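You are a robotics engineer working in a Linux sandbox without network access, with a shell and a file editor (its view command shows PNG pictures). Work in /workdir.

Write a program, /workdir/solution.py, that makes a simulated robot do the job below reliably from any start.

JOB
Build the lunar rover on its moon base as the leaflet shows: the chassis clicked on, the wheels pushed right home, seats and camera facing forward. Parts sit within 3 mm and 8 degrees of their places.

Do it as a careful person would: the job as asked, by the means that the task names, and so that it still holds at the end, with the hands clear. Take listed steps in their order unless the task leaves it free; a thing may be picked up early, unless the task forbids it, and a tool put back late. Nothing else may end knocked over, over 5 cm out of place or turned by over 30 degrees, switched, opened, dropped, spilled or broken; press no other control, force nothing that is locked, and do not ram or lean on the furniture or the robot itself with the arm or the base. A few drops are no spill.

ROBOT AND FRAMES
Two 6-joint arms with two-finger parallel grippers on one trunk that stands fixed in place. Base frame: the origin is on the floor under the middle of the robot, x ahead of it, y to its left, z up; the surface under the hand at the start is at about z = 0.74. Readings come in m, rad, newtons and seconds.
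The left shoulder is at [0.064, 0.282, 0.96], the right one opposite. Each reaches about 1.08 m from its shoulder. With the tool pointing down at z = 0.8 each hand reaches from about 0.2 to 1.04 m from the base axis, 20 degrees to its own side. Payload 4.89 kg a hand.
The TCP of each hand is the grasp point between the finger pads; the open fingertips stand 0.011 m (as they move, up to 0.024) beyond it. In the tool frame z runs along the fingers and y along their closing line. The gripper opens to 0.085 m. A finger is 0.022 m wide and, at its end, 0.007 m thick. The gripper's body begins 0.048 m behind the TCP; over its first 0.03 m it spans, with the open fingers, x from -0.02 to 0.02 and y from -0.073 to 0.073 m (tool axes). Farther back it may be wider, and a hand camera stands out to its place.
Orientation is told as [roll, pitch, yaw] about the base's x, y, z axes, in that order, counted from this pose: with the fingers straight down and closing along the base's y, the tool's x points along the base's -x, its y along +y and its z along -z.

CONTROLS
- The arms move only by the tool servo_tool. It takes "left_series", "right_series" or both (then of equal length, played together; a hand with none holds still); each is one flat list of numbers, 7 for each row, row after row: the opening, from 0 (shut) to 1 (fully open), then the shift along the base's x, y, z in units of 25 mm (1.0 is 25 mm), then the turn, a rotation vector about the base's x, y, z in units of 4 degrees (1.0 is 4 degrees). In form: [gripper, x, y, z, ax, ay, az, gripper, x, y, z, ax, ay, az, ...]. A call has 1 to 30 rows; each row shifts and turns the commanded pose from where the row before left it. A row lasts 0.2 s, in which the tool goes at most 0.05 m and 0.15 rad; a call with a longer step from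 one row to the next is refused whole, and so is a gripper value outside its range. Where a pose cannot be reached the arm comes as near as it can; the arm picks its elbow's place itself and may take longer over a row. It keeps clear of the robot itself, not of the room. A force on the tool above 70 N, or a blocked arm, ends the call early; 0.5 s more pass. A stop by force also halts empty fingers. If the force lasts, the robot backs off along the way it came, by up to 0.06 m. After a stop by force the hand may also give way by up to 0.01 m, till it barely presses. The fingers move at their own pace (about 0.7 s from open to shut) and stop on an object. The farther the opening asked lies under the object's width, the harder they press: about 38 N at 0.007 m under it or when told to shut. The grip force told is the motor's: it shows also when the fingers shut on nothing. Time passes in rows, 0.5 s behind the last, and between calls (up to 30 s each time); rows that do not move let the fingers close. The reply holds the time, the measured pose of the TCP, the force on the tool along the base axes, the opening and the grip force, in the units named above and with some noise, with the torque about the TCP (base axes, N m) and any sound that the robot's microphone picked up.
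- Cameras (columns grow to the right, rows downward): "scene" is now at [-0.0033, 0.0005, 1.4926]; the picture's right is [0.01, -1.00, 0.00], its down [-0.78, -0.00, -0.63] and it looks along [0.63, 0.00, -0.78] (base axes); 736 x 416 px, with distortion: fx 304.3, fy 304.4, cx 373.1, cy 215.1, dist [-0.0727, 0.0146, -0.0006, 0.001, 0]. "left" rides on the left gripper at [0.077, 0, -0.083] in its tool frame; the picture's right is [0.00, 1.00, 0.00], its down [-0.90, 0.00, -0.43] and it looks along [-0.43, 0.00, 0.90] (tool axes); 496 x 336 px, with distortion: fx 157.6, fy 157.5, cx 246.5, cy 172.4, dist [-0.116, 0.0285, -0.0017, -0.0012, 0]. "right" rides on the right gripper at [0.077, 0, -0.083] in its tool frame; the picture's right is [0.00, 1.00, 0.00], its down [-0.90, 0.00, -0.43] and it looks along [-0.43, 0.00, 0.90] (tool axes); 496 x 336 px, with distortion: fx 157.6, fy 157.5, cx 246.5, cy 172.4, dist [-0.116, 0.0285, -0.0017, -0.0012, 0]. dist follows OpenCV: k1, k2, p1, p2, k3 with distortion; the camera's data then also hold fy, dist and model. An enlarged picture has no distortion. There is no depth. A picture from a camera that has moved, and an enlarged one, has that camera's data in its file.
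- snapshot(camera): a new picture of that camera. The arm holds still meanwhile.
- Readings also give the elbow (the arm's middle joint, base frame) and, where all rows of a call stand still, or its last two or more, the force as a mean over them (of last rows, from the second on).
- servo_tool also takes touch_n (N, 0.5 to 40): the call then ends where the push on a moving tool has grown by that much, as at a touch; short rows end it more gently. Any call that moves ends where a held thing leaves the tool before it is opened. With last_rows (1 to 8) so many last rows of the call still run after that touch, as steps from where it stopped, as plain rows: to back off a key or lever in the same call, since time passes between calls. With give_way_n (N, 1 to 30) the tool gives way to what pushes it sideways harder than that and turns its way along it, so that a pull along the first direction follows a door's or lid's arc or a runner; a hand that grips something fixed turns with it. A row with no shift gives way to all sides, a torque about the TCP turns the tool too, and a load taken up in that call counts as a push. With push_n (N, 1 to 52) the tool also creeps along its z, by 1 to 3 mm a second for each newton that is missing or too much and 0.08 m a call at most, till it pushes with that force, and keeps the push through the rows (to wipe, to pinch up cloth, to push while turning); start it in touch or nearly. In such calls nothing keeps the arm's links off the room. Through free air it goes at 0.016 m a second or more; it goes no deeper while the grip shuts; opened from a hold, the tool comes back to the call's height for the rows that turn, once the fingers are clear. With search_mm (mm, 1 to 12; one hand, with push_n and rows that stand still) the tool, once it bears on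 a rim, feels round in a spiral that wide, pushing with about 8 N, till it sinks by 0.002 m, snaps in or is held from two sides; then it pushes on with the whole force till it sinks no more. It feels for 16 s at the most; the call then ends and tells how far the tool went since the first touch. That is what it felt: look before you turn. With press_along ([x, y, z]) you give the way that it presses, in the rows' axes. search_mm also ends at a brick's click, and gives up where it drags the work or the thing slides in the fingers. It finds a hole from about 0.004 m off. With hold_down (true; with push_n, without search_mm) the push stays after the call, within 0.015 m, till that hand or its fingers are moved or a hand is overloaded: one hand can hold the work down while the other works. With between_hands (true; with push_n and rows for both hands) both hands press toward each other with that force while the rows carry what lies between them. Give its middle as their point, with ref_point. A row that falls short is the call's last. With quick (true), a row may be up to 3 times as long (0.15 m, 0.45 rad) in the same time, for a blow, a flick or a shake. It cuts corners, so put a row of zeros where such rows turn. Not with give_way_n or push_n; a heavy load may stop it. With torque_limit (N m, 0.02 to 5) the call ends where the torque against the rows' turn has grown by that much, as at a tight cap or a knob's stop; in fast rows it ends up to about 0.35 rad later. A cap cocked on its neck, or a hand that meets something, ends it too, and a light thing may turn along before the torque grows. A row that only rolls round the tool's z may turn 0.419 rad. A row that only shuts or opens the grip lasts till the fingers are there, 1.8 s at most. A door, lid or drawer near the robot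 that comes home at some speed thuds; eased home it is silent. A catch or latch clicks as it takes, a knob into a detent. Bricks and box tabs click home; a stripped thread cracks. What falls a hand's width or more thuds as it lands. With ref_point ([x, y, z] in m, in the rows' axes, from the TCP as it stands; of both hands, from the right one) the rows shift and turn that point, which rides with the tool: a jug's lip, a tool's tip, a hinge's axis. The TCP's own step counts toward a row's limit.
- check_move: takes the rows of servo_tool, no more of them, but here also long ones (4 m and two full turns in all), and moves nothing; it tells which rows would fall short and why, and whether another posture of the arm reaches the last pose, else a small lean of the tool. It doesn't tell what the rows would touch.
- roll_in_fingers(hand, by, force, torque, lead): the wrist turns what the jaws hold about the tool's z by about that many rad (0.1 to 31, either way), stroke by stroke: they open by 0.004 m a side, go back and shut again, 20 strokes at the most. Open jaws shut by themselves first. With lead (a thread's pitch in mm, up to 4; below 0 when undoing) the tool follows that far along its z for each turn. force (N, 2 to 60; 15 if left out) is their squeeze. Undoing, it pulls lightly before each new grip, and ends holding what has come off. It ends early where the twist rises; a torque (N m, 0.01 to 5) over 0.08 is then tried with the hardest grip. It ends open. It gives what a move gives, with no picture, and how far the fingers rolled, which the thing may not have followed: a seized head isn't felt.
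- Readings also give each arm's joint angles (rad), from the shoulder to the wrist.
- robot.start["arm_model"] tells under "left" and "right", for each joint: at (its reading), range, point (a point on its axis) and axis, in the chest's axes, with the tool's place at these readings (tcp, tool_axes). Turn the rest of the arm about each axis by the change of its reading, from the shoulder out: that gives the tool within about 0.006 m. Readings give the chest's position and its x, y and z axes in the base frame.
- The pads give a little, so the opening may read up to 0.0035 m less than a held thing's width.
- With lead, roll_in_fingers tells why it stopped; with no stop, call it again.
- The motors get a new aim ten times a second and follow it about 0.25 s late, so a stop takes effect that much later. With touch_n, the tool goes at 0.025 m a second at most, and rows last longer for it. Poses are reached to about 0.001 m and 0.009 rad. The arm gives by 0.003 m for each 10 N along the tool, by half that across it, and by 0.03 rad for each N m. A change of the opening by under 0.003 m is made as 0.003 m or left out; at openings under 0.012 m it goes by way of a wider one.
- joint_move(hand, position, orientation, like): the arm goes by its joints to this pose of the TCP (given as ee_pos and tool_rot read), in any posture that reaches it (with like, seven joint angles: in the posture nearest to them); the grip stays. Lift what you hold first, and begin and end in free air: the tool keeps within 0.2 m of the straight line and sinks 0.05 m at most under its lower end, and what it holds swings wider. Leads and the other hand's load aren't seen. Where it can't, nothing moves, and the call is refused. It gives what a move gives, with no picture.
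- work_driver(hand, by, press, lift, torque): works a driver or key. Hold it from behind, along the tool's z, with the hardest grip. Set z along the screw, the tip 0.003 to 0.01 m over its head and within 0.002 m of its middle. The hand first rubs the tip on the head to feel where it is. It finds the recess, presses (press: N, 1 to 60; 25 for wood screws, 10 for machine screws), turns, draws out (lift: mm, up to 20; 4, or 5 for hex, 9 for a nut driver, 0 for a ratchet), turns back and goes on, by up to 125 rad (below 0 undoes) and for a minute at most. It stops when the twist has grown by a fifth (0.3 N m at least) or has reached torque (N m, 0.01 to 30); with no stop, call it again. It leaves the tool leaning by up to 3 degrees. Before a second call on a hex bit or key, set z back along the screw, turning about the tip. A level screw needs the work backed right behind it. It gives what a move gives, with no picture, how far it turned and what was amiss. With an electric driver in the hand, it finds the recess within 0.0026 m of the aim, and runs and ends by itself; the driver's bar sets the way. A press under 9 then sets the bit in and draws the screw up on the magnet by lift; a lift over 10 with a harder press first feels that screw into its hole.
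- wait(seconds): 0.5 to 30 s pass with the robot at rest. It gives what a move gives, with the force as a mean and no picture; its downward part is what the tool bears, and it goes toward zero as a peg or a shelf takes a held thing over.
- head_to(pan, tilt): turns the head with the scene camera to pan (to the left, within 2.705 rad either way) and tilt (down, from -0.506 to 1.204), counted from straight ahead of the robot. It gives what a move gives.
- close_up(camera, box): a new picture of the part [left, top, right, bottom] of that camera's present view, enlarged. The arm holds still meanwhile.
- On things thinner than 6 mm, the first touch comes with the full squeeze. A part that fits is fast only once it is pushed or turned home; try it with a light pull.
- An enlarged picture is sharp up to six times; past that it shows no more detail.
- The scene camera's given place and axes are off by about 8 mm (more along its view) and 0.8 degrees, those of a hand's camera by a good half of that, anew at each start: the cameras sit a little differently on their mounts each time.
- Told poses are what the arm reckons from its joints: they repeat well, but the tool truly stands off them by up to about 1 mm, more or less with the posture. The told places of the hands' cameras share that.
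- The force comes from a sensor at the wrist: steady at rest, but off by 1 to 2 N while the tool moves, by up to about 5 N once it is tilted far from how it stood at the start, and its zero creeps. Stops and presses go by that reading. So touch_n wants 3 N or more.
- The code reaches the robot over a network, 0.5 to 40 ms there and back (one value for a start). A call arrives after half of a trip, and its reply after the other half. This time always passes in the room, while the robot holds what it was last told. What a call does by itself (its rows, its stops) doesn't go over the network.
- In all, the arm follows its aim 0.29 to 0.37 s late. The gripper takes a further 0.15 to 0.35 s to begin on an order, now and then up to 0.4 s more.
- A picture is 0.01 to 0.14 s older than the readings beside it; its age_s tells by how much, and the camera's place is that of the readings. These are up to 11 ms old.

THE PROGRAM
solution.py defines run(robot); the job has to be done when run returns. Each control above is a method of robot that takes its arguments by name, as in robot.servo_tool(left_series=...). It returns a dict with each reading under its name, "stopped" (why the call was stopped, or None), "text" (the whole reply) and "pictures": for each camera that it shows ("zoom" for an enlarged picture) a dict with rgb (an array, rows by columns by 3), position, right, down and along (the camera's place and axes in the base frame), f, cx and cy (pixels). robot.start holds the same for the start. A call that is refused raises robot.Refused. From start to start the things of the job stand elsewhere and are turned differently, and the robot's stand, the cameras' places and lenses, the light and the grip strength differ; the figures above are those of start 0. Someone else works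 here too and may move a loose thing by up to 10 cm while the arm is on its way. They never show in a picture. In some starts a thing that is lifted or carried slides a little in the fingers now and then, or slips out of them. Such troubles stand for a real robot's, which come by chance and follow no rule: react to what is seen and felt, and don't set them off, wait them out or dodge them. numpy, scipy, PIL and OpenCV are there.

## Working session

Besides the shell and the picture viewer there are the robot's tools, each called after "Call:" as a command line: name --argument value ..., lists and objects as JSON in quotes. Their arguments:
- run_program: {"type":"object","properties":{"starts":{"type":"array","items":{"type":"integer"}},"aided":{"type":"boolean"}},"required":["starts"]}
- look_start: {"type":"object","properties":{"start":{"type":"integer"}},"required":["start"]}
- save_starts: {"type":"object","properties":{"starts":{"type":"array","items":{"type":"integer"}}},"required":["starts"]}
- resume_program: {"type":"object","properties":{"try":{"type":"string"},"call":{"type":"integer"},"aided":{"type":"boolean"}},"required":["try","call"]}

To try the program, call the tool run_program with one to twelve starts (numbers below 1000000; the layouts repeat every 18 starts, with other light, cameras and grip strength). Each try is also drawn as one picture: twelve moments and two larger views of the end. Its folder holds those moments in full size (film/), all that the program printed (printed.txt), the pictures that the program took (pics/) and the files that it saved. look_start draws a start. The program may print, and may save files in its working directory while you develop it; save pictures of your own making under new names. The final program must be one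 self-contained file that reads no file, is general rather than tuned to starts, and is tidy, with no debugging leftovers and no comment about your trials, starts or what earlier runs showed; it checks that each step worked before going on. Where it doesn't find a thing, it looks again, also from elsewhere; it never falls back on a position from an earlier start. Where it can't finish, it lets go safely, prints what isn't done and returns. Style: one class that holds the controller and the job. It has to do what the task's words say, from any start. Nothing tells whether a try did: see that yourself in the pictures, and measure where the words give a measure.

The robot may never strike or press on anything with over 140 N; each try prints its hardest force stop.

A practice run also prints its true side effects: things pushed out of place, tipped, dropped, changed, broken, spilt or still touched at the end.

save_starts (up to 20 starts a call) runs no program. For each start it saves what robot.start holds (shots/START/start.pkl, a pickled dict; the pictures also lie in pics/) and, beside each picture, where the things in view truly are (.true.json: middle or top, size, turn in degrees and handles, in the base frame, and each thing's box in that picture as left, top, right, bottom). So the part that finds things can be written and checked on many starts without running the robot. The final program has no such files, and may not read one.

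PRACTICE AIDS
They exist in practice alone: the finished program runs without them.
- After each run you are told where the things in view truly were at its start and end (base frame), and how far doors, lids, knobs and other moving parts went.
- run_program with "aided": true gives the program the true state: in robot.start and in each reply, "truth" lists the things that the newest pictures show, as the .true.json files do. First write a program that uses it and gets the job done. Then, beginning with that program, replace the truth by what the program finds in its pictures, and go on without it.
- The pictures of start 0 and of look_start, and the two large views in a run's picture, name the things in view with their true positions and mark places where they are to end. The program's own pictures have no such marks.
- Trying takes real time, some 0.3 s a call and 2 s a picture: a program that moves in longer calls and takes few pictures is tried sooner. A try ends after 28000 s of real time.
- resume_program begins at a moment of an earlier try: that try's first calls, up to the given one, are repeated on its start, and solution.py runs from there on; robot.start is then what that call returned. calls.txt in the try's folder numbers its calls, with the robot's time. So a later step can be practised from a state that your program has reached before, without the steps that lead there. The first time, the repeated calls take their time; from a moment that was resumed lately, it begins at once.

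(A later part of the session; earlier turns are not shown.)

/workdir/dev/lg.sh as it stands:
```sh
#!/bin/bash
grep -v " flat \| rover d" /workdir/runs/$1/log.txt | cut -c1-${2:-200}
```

Call:
run_program --starts '[162,164,165,167,170,175]' --aided true

```text
start 162: the program ran to its end; ended at 2940 s after 1428 calls; force stops 0; side effects: none; picture: runs/029_start162/film.png
truly, at the start (base frame, m): moon base middle [0.651, -0.018, 0.772], turned -95.0 degrees; rover wheel middle [0.497, -0.198, 0.772], turned -90.0 degrees; rover wheel middle [0.557, -0.198, 0.772], turned -90.0 degrees; rover wheel middle [0.497, -0.298, 0.772], turned -90.0 degrees; rover wheel middle [0.557, -0.298, 0.772], turned -90.0 degrees; rover seat middle [0.558, 0.384, 0.767], turned 127.0 degrees; rover seat middle [0.497, 0.35, 0.767], turned -95.0 degrees; control console middle [0.57, 0.315, 0.763], turned -88.0 degrees; sample chest middle [0.635, 0.414, 0.755], turned -170.0 degrees; rover camera middle [0.561, 0.223, 0.767], turned -78.0 degrees; battery block middle [0.488, -0.002, 0.763], turned -49.0 degrees; solar roof middle [0.767, -0.307, 0.755], turned -28.0 degrees; aerial mast middle [0.453, -0.314, 0.784], turned 7.0 degrees; aerial dish middle [0.579, -0.418, 0.755], turned -30.0 degrees; rover chassis middle [0.672, 0.27, 0.76], turned -87.0 degrees; rover board middle [0.612, 0.0, 0.748], turned -90.0 degrees
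truly, at the end (base frame, m): moon base middle [0.651, -0.018, 0.772], turned -95.0 degrees; rover wheel middle [0.699, 0.042, 0.793], turned -95.0 degrees; rover wheel middle [0.613, 0.05, 0.793], turned -95.0 degrees; rover wheel middle [0.688, -0.085, 0.793], turned -95.0 degrees; rover wheel middle [0.602, -0.078, 0.793], turned -95.0 degrees; rover seat middle [0.635, -0.026, 0.819], turned -96.0 degrees; rover seat middle [0.665, -0.028, 0.819], turned -95.0 degrees; control console middle [0.653, 0.004, 0.815], turned -95.0 degrees; sample chest middle [0.655, 0.037, 0.81], turned 85.0 degrees; rover camera middle [0.561, 0.223, 0.767], turned -78.0 degrees; battery block middle [0.488, -0.002, 0.763], turned -49.0 degrees; solar roof middle [0.774, -0.308, 0.755], turned -22.0 degrees; aerial mast middle [0.453, -0.314, 0.784], turned 7.0 degrees; aerial dish middle [0.579, -0.418, 0.755], turned -30.0 degrees; rover chassis middle [0.651, -0.018, 0.8], turned -95.0 degrees
Setback: the seat slipped out of the fingers
Setback: the seat can't be gripped where it lies
Setback: the seat isn't where it was
Setback: the seat can't be gripped where it lies
Setback: the seat can't be gripped where it lies
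Setback: the seat can't be gripped where it lies
Setback: the seat can't be gripped where it lies
Setback: the seat can't be gripped where it lies
Setback: the chest slipped out of the fingers
Setback: the chest can't be gripped where it lies
Setback: the chest can't be gripped where it lies
Setback: the fingers met something on the way to the chest
Setback: the chest can't be gripped where it lies
Setback: the chest can't be gripped where it lies
Setback: the chest isn't where it was
Setback: the chest can't be gripped where it lies
Not done: chest, camera, battery, roof, mast, dish

start 164: the program ran to its end; ended at 1194 s after 683 calls; force stops 0; side effects: none; picture: runs/029_start164/film.png
truly, at the start (base frame, m): moon base middle [0.641, -0.052, 0.772], turned -175.0 degrees; rover wheel middle [0.532, -0.207, 0.772], turned -91.0 degrees; rover wheel middle [0.592, -0.209, 0.772], turned -91.0 degrees; rover wheel middle [0.529, -0.307, 0.772], turned -91.0 degrees; rover wheel middle [0.589, -0.309, 0.772], turned -91.0 degrees; rover seat middle [0.609, 0.37, 0.767], turned -115.0 degrees; rover seat middle [0.514, 0.334, 0.767], turned 21.0 degrees; control console middle [0.607, 0.261, 0.763], turned -101.0 degrees; sample chest middle [0.546, 0.39, 0.758], turned -53.0 degrees; rover camera middle [0.624, 0.144, 0.767], turned 89.0 degrees; battery block middle [0.492, 0.248, 0.762], turned 111.0 degrees; solar roof middle [0.703, -0.364, 0.755], turned 25.0 degrees; aerial mast middle [0.807, 0.096, 0.784], turned -155.0 degrees; aerial dish middle [0.492, -0.355, 0.763], turned -174.0 degrees; rover chassis middle [0.729, 0.272, 0.76], turned 96.0 degrees; rover board middle [0.651, -0.012, 0.748], turned -91.0 degrees
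truly, at the end (base frame, m): moon base middle [0.641, -0.052, 0.772], turned -175.0 degrees; rover wheel middle [0.709, -0.091, 0.793], turned 4.0 degrees; rover wheel middle [0.702, -0.004, 0.793], turned 5.0 degrees; rover wheel middle [0.581, -0.101, 0.793], turned -175.0 degrees; rover wheel middle [0.574, -0.014, 0.793], turned 5.0 degrees; rover seat middle [0.634, -0.067, 0.819], turned -175.0 degrees; rover seat middle [0.632, -0.039, 0.819], turned -175.0 degrees; control console middle [0.664, -0.051, 0.815], turned -175.0 degrees; sample chest middle [0.696, -0.048, 0.81], turned 5.0 degrees; rover camera middle [0.733, -0.045, 0.819], turned -175.0 degrees; battery block middle [0.59, -0.057, 0.815], turned 4.0 degrees; solar roof middle [0.59, -0.057, 0.829], turned 4.0 degrees; aerial mast middle [0.554, -0.06, 0.836], turned -64.0 degrees; aerial dish middle [0.554, -0.06, 0.877], turned -140.0 degrees; rover chassis middle [0.641, -0.052, 0.8], turned -175.0 degrees
Setback: the seat isn't where it was
Setback: the console slipped out of the fingers
Setback: the battery slipped out of the fingers
Setback: the mast slipped out of the fingers
The rover is built.

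start 165: the program ran to its end; ended at 1237 s after 693 calls; force stops 0; side effects: none; picture: runs/029_start165/film.png
truly, at the start (base frame, m): moon base middle [0.669, 0.058, 0.772], turned -101.0 degrees; rover wheel middle [0.495, -0.154, 0.772], turned -90.0 degrees; rover wheel middle [0.555, -0.153, 0.772], turned -90.0 degrees; rover wheel middle [0.496, -0.254, 0.772], turned -90.0 degrees; rover wheel middle [0.556, -0.253, 0.772], turned -90.0 degrees; rover seat middle [0.63, 0.482, 0.752], turned -176.0 degrees; rover seat middle [0.463, 0.482, 0.752], turned -55.0 degrees; control console middle [0.576, 0.456, 0.76], turned -144.0 degrees; sample chest middle [0.532, 0.328, 0.758], turned -132.0 degrees; rover camera middle [0.546, 0.242, 0.767], turned -84.0 degrees; battery block middle [0.492, -0.056, 0.763], turned -107.0 degrees; solar roof middle [0.568, -0.326, 0.755], turned -106.0 degrees; aerial mast middle [0.728, -0.227, 0.784], turned -90.0 degrees; aerial dish middle [0.675, -0.353, 0.763], turned -169.0 degrees; rover chassis middle [0.667, 0.316, 0.76], turned -87.0 degrees; rover board middle [0.609, 0.046, 0.748], turned -90.0 degrees
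truly, at the end (base frame, m): moon base middle [0.669, 0.058, 0.772], turned -101.0 degrees; rover wheel middle [0.723, 0.113, 0.793], turned -100.0 degrees; rover wheel middle [0.638, 0.129, 0.793], turned -100.0 degrees; rover wheel middle [0.7, -0.013, 0.793], turned -101.0 degrees; rover wheel middle [0.615, 0.003, 0.793], turned -100.0 degrees; rover seat middle [0.653, 0.052, 0.819], turned -100.0 degrees; rover seat middle [0.681, 0.047, 0.819], turned -100.0 degrees; control console middle [0.672, 0.08, 0.815], turned -100.0 degrees; sample chest middle [0.679, 0.112, 0.81], turned 80.0 degrees; rover camera middle [0.685, 0.149, 0.819], turned -101.0 degrees; battery block middle [0.66, 0.007, 0.815], turned 79.0 degrees; solar roof middle [0.66, 0.007, 0.829], turned -101.0 degrees; aerial mast middle [0.653, -0.029, 0.836], turned -14.0 degrees; aerial dish middle [0.653, -0.029, 0.877], turned -150.0 degrees; rover chassis middle [0.669, 0.058, 0.8], turned -100.0 degrees
Setback: the console slipped out of the fingers
Setback: the battery slipped out of the fingers
Setback: the roof slipped out of the fingers
The rover is built.

start 167: the program ran to its end; ended at 1195 s after 663 calls; force stops 0; side effects: none; picture: runs/029_start167/film.png
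truly, at the start (base frame, m): moon base middle [0.567, 0.063, 0.772], turned -92.0 degrees; rover wheel middle [0.426, -0.131, 0.772], turned -92.0 degrees; rover wheel middle [0.486, -0.133, 0.772], turned -92.0 degrees; rover wheel middle [0.423, -0.231, 0.772], turned -92.0 degrees; rover wheel middle [0.483, -0.233, 0.772], turned -92.0 degrees; rover seat middle [0.502, 0.45, 0.767], turned 174.0 degrees; rover seat middle [0.451, 0.386, 0.767], turned 1.0 degrees; control console middle [0.512, 0.375, 0.763], turned 72.0 degrees; sample chest middle [0.458, 0.337, 0.758], turned 62.0 degrees; rover camera middle [0.507, 0.285, 0.767], turned -14.0 degrees; battery block middle [0.707, 0.341, 0.763], turned -172.0 degrees; solar roof middle [0.407, 0.043, 0.755], turned 66.0 degrees; aerial mast middle [0.447, -0.054, 0.784], turned -92.0 degrees; aerial dish middle [0.677, -0.146, 0.763], turned 173.0 degrees; rover chassis middle [0.615, 0.332, 0.76], turned -89.0 degrees; rover board middle [0.547, 0.064, 0.748], turned -92.0 degrees
truly, at the end (base frame, m): moon base middle [0.566, 0.063, 0.772], turned -92.0 degrees; rover wheel middle [0.611, 0.126, 0.793], turned -92.0 degrees; rover wheel middle [0.524, 0.128, 0.793], turned -92.0 degrees; rover wheel middle [0.607, -0.002, 0.793], turned -92.0 degrees; rover wheel middle [0.521, 0.001, 0.793], turned -92.0 degrees; rover seat middle [0.58, 0.054, 0.819], turned -92.0 degrees; rover seat middle [0.551, 0.055, 0.819], turned -92.0 degrees; control console middle [0.566, 0.085, 0.815], turned -91.0 degrees; sample chest middle [0.567, 0.118, 0.81], turned -92.0 degrees; rover camera middle [0.568, 0.156, 0.819], turned -92.0 degrees; battery block middle [0.564, 0.011, 0.815], turned 88.0 degrees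; solar roof middle [0.564, 0.011, 0.829], turned 88.0 degrees; aerial mast middle [0.563, -0.025, 0.836], turned -30.0 degrees; aerial dish middle [0.563, -0.025, 0.877], turned -174.0 degrees; rover chassis middle [0.566, 0.063, 0.8], turned -92.0 degrees
Setback: the console slipped out of the fingers
Setback: the roof slipped out of the fingers
Setback: the mast slipped out of the fingers
The rover is built.

start 170: the program ran to its end; ended at 1195 s after 671 calls; force stops 0; side effects: none; picture: runs/029_start170/film.png
truly, at the start (base frame, m): moon base middle [0.582, -0.05, 0.772], turned -90.0 degrees; rover wheel middle [0.447, -0.248, 0.772], turned -90.0 degrees; rover wheel middle [0.507, -0.248, 0.772], turned -90.0 degrees; rover wheel middle [0.447, -0.348, 0.772], turned -90.0 degrees; rover wheel middle [0.507, -0.348, 0.772], turned -90.0 degrees; rover seat middle [0.483, 0.3, 0.767], turned -105.0 degrees; rover seat middle [0.423, 0.302, 0.767], turned 31.0 degrees; control console middle [0.513, 0.348, 0.763], turned -2.0 degrees; sample chest middle [0.463, 0.213, 0.758], turned 25.0 degrees; rover camera middle [0.499, 0.159, 0.767], turned -141.0 degrees; battery block middle [0.39, 0.114, 0.76], turned -93.0 degrees; solar roof middle [0.714, -0.308, 0.755], turned -175.0 degrees; aerial mast middle [0.71, -0.106, 0.784], turned 52.0 degrees; aerial dish middle [0.473, -0.48, 0.756], turned -151.0 degrees; rover chassis middle [0.622, 0.22, 0.76], turned -87.0 degrees; folded blue t-shirt middle [0.787, 0.541, 0.771], turned -89.0 degrees
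truly, at the end (base frame, m): moon base middle [0.582, -0.05, 0.772], turned -90.0 degrees; rover wheel middle [0.625, 0.014, 0.793], turned -90.0 degrees; rover wheel middle [0.539, 0.014, 0.793], turned -90.0 degrees; rover wheel middle [0.625, -0.114, 0.793], turned -90.0 degrees; rover wheel middle [0.539, -0.114, 0.793], turned -90.0 degrees; rover seat middle [0.567, -0.059, 0.819], turned -90.0 degrees; rover seat middle [0.596, -0.059, 0.819], turned -90.0 degrees; control console middle [0.582, -0.027, 0.815], turned -90.0 degrees; sample chest middle [0.582, 0.005, 0.81], turned -90.0 degrees; rover camera middle [0.582, 0.043, 0.819], turned -90.0 degrees; battery block middle [0.582, -0.102, 0.815], turned -90.0 degrees; solar roof middle [0.582, -0.101, 0.829], turned -90.0 degrees; aerial mast middle [0.582, -0.138, 0.836], turned 124.0 degrees; aerial dish middle [0.581, -0.138, 0.877], turned 133.0 degrees; rover chassis middle [0.582, -0.05, 0.8], turned -90.0 degrees
Setback: the seat slipped out of the fingers
Setback: the console slipped out of the fingers
Setback: the dish slipped out of the fingers
The rover is built.

start 175: the program ran to its end; ended at 1744 s after 856 calls; force stops 0; side effects: none; picture: runs/029_start175/film.png
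truly, at the start (base frame, m): moon base middle [0.632, 0.05, 0.772], turned -90.0 degrees; rover wheel middle [0.497, -0.149, 0.772], turned -90.0 degrees; rover wheel middle [0.557, -0.149, 0.772], turned -90.0 degrees; rover wheel middle [0.497, -0.249, 0.772], turned -90.0 degrees; rover wheel middle [0.557, -0.249, 0.772], turned -90.0 degrees; rover seat middle [0.567, 0.4, 0.767], turned -82.0 degrees; rover seat middle [0.496, 0.36, 0.767], turned 88.0 degrees; control console middle [0.503, 0.319, 0.763], turned 170.0 degrees; sample chest middle [0.568, 0.449, 0.758], turned 37.0 degrees; rover camera middle [0.576, 0.221, 0.767], turned -4.0 degrees; battery block middle [0.443, 0.058, 0.761], turned -98.0 degrees; solar roof middle [0.756, -0.22, 0.755], turned -160.0 degrees; aerial mast middle [0.75, -0.14, 0.784], turned -73.0 degrees; aerial dish middle [0.613, -0.27, 0.763], turned -149.0 degrees; rover chassis middle [0.672, 0.32, 0.76], turned -87.0 degrees; rover board middle [0.612, 0.05, 0.748], turned -90.0 degrees
truly, at the end (base frame, m): moon base middle [0.632, 0.05, 0.772], turned -90.0 degrees; rover wheel middle [0.675, 0.114, 0.793], turned -90.0 degrees; rover wheel middle [0.588, 0.114, 0.793], turned -90.0 degrees; rover wheel middle [0.675, -0.014, 0.793], turned -90.0 degrees; rover wheel middle [0.588, -0.014, 0.793], turned -90.0 degrees; rover seat middle [0.646, 0.041, 0.819], turned -90.0 degrees; rover seat middle [0.617, 0.041, 0.819], turned -91.0 degrees; control console middle [0.631, 0.072, 0.815], turned -90.0 degrees; sample chest middle [0.631, 0.105, 0.81], turned -90.0 degrees; rover camera middle [0.661, 0.21, 0.758], turned 109.0 degrees; battery block middle [0.443, 0.058, 0.761], turned -97.0 degrees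; solar roof middle [0.756, -0.22, 0.755], turned -160.0 degrees; aerial mast middle [0.75, -0.14, 0.784], turned -73.0 degrees; aerial dish middle [0.613, -0.27, 0.763], turned -149.0 degrees; rover chassis middle [0.632, 0.05, 0.8], turned -90.0 degrees
Setback: the console slipped out of the fingers
Setback: the camera slipped out of the fingers
Setback: the camera can't be gripped where it lies
Setback: the camera can't be gripped where it lies
Setback: the camera can't be gripped where it lies
Setback: the camera can't be gripped where it lies
Setback: the fingers didn't close on the camera
Setback: the camera can't be gripped where it lies
Setback: the camera can't be gripped where it lies
Not done: camera, battery, roof, mast, dish
```

```bash
cd /workdir/dev; mkdir -p old/v029; cp core.py find.py models.py plan.py see.py job.py old/v029/; PYTHONPATH=.:$PYTHONPATH python /tmp/t31b.py; grep -h "still base" ../runs/029*/log.txt | awk '{print $(NF-1),$NF}' | sort | uniq -c | awk '{printf "%s:%s%s ",$1,$2,$3}'; echo; echo ---175; ./lg.sh 029_start175 130 | grep -A300 "DROP camera" | grep -v "STEP\|held d\|still\|locate dish" | awk '!/NONE/ || p!~/NONE/ {print} {p=$0}' | head -30
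```

```text
dish [-0.64 -0.37  0.67] T48 ['ok', 'ok', 'ok', 'ok']
dish [ 0. -0.  1.] T0 ['ok', 'ok', 'ok', 'ok']
dish [-0.87  0.5   0.  ] T90 ['ok', 'ok', 'ok', 'ok']
dish [ 0.2  -0.12 -0.97] T167 ['T48>ok', 'T48>ok', 'T48>ok', 'T48>ok']
dish [-0.  0. -1.] T180 ['T48>ok', 'T48>ok', 'T48>ok', 'T48>ok']
1:True[0.83] 1:True[0.84] 2:True[0.85] 4:True[0.88] 29:True[0.89] 43:True[0.9] 
---175
 527 #413 SETBACK-DROP camera 13 19 [618.55 160.63 851.13] in base [-110.81  -14.35  103.13]
 528 #415 SETBACK Setback('the camera slipped out of the fingers') sup 0.711378057178902 ['build', 'push_on', 'travel', 'move', 'p
 542 #429 spot () 3s camera[659 211] battery[446  60] roof[ 752 -218] mast[ 750 -141] dish[ 613 -269] mem 394
 561 #444  locate camera n2 m0.73 lead0.25 T91 [661.31 210.78 758.51] err [0.2 0.7 0.5] 3.4s
 565 #444  plan camera NONE 0.0s
 566 #444  plan drag SETBACK-like drag side1 tilt 0/0 [-28.28  28.28   0.  ]
 571 #447   contact 3 [-165.9   27.7  -20.3] F [0.4 0.2 1.6]
 580 #454  locate camera n2 m0.68 lead0.21 T91 [661.32 210.62 758.56] err [0.2 0.6 0.6] 2.1s
 582 #454  plan camera NONE 0.0s
 584 #454  plan drag SETBACK-like drag side1 tilt 0/0 [-28.28  28.28   0.  ]
 588 #457   contact 3 [-166.6   28.8  -20.4] F [0.3 0.5 0.5]
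 598 #465  locate camera n2 m0.67 lead0.20 T92 [661.26 210.71 758.86] err [0.1 0.7 0.9] 3.6s
 602 #465  plan camera NONE 0.1s
 603 #465  plan drag SETBACK-like drag side1 tilt 0/0 [-28.28  28.28   0.  ]
 608 #468   contact 3 [-167.1   28.7  -20.1] F [1.  0.  0.8]
 617 #475  locate camera n2 m0.65 lead0.19 T92 [661.13 210.75 758.85] err [-0.   0.7  0.8] 3.4s
 622 #475  plan camera NONE 0.1s
 624 #475  plan drag SETBACK-like drag side1 tilt 0/0 [-28.28  28.28   0.  ]
 629 #478   contact 3 [-168.3   28.5  -20.3] F [-0.   0.1  1. ]
 637 #485  locate camera n2 m0.67 lead0.21 T91 [661.12 210.73 758.51] err [-0.   0.7  0.5] 1.9s
 642 #485  plan camera NONE 0.1s
 644 #485  plan drag SETBACK-like drag side1 tilt 0/0 [-28.28  28.28   0.  ]
 649 #489   contact 3 [-166.6   28.5  -20.3] F [ 0.5 -1.1  1.5]
 657 #497  locate camera n2 m0.68 lead0.21 T91 [660.98 210.44 758.69] err [-0.2  0.4  0.7] 2.5s
 661 #497  plan camera NONE 0.0s
 662 #497  plan drag SETBACK-like drag side1 tilt 0/0 [-28.28  28.28   0.  ]
 667 #500   contact 3 [-166.9   27.5  -20.3] F [ 0.  -0.3  0.6]
 676 #509  locate camera n2 m0.70 lead0.23 T91 [661.12 210.61 758.68] err [-0.   0.6  0.7] 2.7s
 678 #509  plan camera NONE 0.0s
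 680 #509  plan drag SETBACK-like drag side1 tilt 0/0 [-28.28  28.28   0.  ]
```

```bash
cd /workdir/dev; ./lg.sh 029_start162 120 | grep -A300 "DROP seat" | grep -v "STEP\|held d\|still\|locate roof\|contact" | awk '!/NONE/ || p!~/NONE/ {print} {p=$0}' | head -16; echo ...; ./lg.sh 029_start162 120 | grep -A300 "DROP chest" | grep -v "STEP\|held d\|still\|locate roof\|contact" | awk '!/NONE/ || p!~/NONE/ {print} {p=$0}' | head -18
```

```text
 300 #250 SETBACK-DROP seat 14 17 [624.51   5.17 851.52] in base [-21.13 -28.5  103.52]
 301 #252 SETBACK Setback('the seat slipped out of the fingers') sup 0.7804858723188689 ['build', 'push_on', 'travel', '
 312 #266 spot () 2s seat[ 760 -290] seat[559 384] console[571 315] chest[636 413] camera[561 222] battery[489  -2] roof
 324 #276  locate seat n2 m0.65 lead0.14 T82 [ 771.87 -294.33  752.5 ] err [ 180.9 -305.3  -27.5] 1.0s
 326 #276  plan seat side1 ax0 c1.2 tilt 1/0 0.1s
 331 #282  realign d[-0.5  0.1  0. ] s0.69 err [-0.   0.4  0.5]
 334 #287  realign d[-0.7 -0.2  0.1] s0.54 err [-0.4 -0.4 -0.3]
 335 #288  took seat w23.9 f18.2
 357 #304  in_place left seat n1 True [0.82 0.84 0.84 0.84 0.84 0.28]
 371 #319 spot ['seat'] 5s seat[ 753 -316] console[571 315] chest[636 413] camera[561 222] battery[489  -2] roof[ 777 -3
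 377 #325  locate seat n2 m0.56 lead0.05 T88 [ 776.16 -303.7   750.48] err [ 141.2 -277.7  -68.5] 0.9s
 380 #328  locate seat n3 m0.56 lead0.08 T85 [ 775.86 -302.91  750.99] err [ 140.9 -276.9  -68. ] 1.5s
 422 #342 spot ['seat'] 31s seat console[571 315] chest[636 413] camera[561 222] battery[489  -2] roof[ 777 -312] mast[ 
 484 #355 spot ['seat'] 46s seat console[571 315] chest[636 413] camera[561 222] battery[489  -2] roof[ 777 -312] mast[ 
 495 #361  locate battery n2 m0.92 lead0.16 T0 [488.31  -2.27 763.17] err [ 0.3 -0.3  0.4] 2.3s
 504 #372  locate dish n2 m0.90 lead0.90 T0 [ 579.31 -418.21  755.45] err [ 0.3 -0.2  0.5] 0.9s
...
1619 #890 SETBACK-DROP chest 21 23 [654.71  36.7  851.49] in base [-54.7   -0.89 103.48]
1620 #892 SETBACK Setback('the chest slipped out of the fingers') sup 0.7095782887747862 ['build', 'push_on', 'travel', 
1631 #906 spot () 3s chest camera[561 222] battery[488  -2] roof[ 769 -306] mast[ 453 -314] dish[ 579 -418] mem 419
1639 #912  locate chest n2 m0.74 lead0.09 T1 [656.18  36.49 810.02] err [ 1.2 -0.5  0. ] 3.9s
1672 #927 spot ['chest'] 24s chest[836  29] camera[561 222] battery[488  -2] roof[ 769 -306] mast[ 453 -314] dish[ 579 -
1681 #931  locate chest n2 m0.48 lead0.16 T114 [838.28  29.61 759.66] err [183.3  -7.4 -50.3] 0.7s
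1681 #931  plan chest NONE 0.1s
1683 #931 SETBACK Setback("the chest can't be gripped where it lies") sup 0.6816117502816545 ['build']
1695 #947 spot () 3s chest camera[561 222] battery[488  -2] roof[ 769 -306] mast[ 453 -314] dish[ 579 -418] mem 419
1727 #960 spot ['chest'] 25s chest[842  63] camera[561 222] battery[488  -2] roof[ 769 -306] mast[ 453 -314] dish[ 579 -
1736 #964  locate chest n2 m0.48 lead0.07 T151 [841.58  61.12 755.26] err [186.6  24.1 -54.7] 0.7s
1737 #964  plan chest NONE 0.1s
1739 #964 SETBACK Setback("the chest can't be gripped where it lies") sup 0.6184169516188405 ['build']
1751 #979 spot () 4s chest camera[561 222] battery[488  -2] roof[ 769 -306] mast[ 453 -314] dish[ 579 -418] mem 420
1783 #992 spot ['chest'] 24s chest[746  85] camera[561 222] battery[488  -2] roof[ 769 -306] mast[ 453 -314] dish[ 579 -
1793 #996  locate chest n2 m0.30 lead0.02 T87 [733.57  83.77 754.59] err [ 78.6  46.8 -55.4] 1.9s
1827 #1010 spot ['chest'] 27s chest[705  84] camera[561 222] battery[488  -2] roof[ 769 -306] mast[ 453 -314] dish[ 579 
1842 #1018  locate chest n2 m0.73 lead0.41 T1 [655.71  36.94 810.12] err [ 0.7 -0.1  0.1] 4.8s
```

```bash
cd /workdir; ls; ls dev; wc -l dev/*.py
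```

```text
dev
pics
runs
shots
solution.py
start0
_exp.py
ba.py
build.py
calib0.py
col.py
col2.py
collect1.py
core.py
data.py
debug.py
drop.py
e1.py
e2.py
e3.py
ed.py
find.py
geo.py
geo2.py
geo3.py
job.py
lg.sh
mkexp.py
models.py
mont.py
old
plan.py
rv.py
scenes.py
see.py
sm.py
t1.py
t10.py
t11.py
t12.py
t13.py
t14.py
t15.py
t16.py
t17.py
t18.py
t19.py
t2.py
t20.py
t21.py
t22.py
t23.py
t24.py
t25.py
t26.py
t27.py
t28.py
t29.py
t3.py
t30.py
t31.py
t4.py
t5.py
t6.py
t7.py
t8.py
t9.py
ts.py
tsall.sh
viz.py
xlib.py
    30 dev/_exp.py
    53 dev/ba.py
    10 dev/build.py
    15 dev/calib0.py
    26 dev/col.py
    28 dev/col2.py
   122 dev/collect1.py
   417 dev/core.py
     6 dev/data.py
    75 dev/debug.py
    18 dev/drop.py
    23 dev/e1.py
    23 dev/e2.py
    12 dev/e3.py
     4 dev/ed.py
   174 dev/find.py
    52 dev/geo.py
    63 dev/geo2.py
    53 dev/geo3.py
   628 dev/job.py
    30 dev/mkexp.py
   115 dev/models.py
    12 dev/mont.py
   267 dev/plan.py
    34 dev/rv.py
    30 dev/scenes.py
   160 dev/see.py
    27 dev/sm.py
    12 dev/t1.py
    30 dev/t10.py
    19 dev/t11.py
    22 dev/t12.py
    25 dev/t13.py
     7 dev/t14.py
    15 dev/t15.py
     9 dev/t16.py
    39 dev/t17.py
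    14 dev/t18.py
    19 dev/t19.py
    42 dev/t2.py
    13 dev/t20.py
    10 dev/t21.py
    36 dev/t22.py
    21 dev/t23.py
     7 dev/t24.py
    18 dev/t25.py
    24 dev/t26.py
    27 dev/t27.py
    16 dev/t28.py
    23 dev/t29.py
    11 dev/t3.py
    12 dev/t30.py
    37 dev/t31.py
    15 dev/t4.py
    30 dev/t5.py
    10 dev/t6.py
    43 dev/t7.py
    12 dev/t8.py
    10 dev/t9.py
    22 dev/ts.py
    14 dev/viz.py
    97 dev/xlib.py
  3268 total
```

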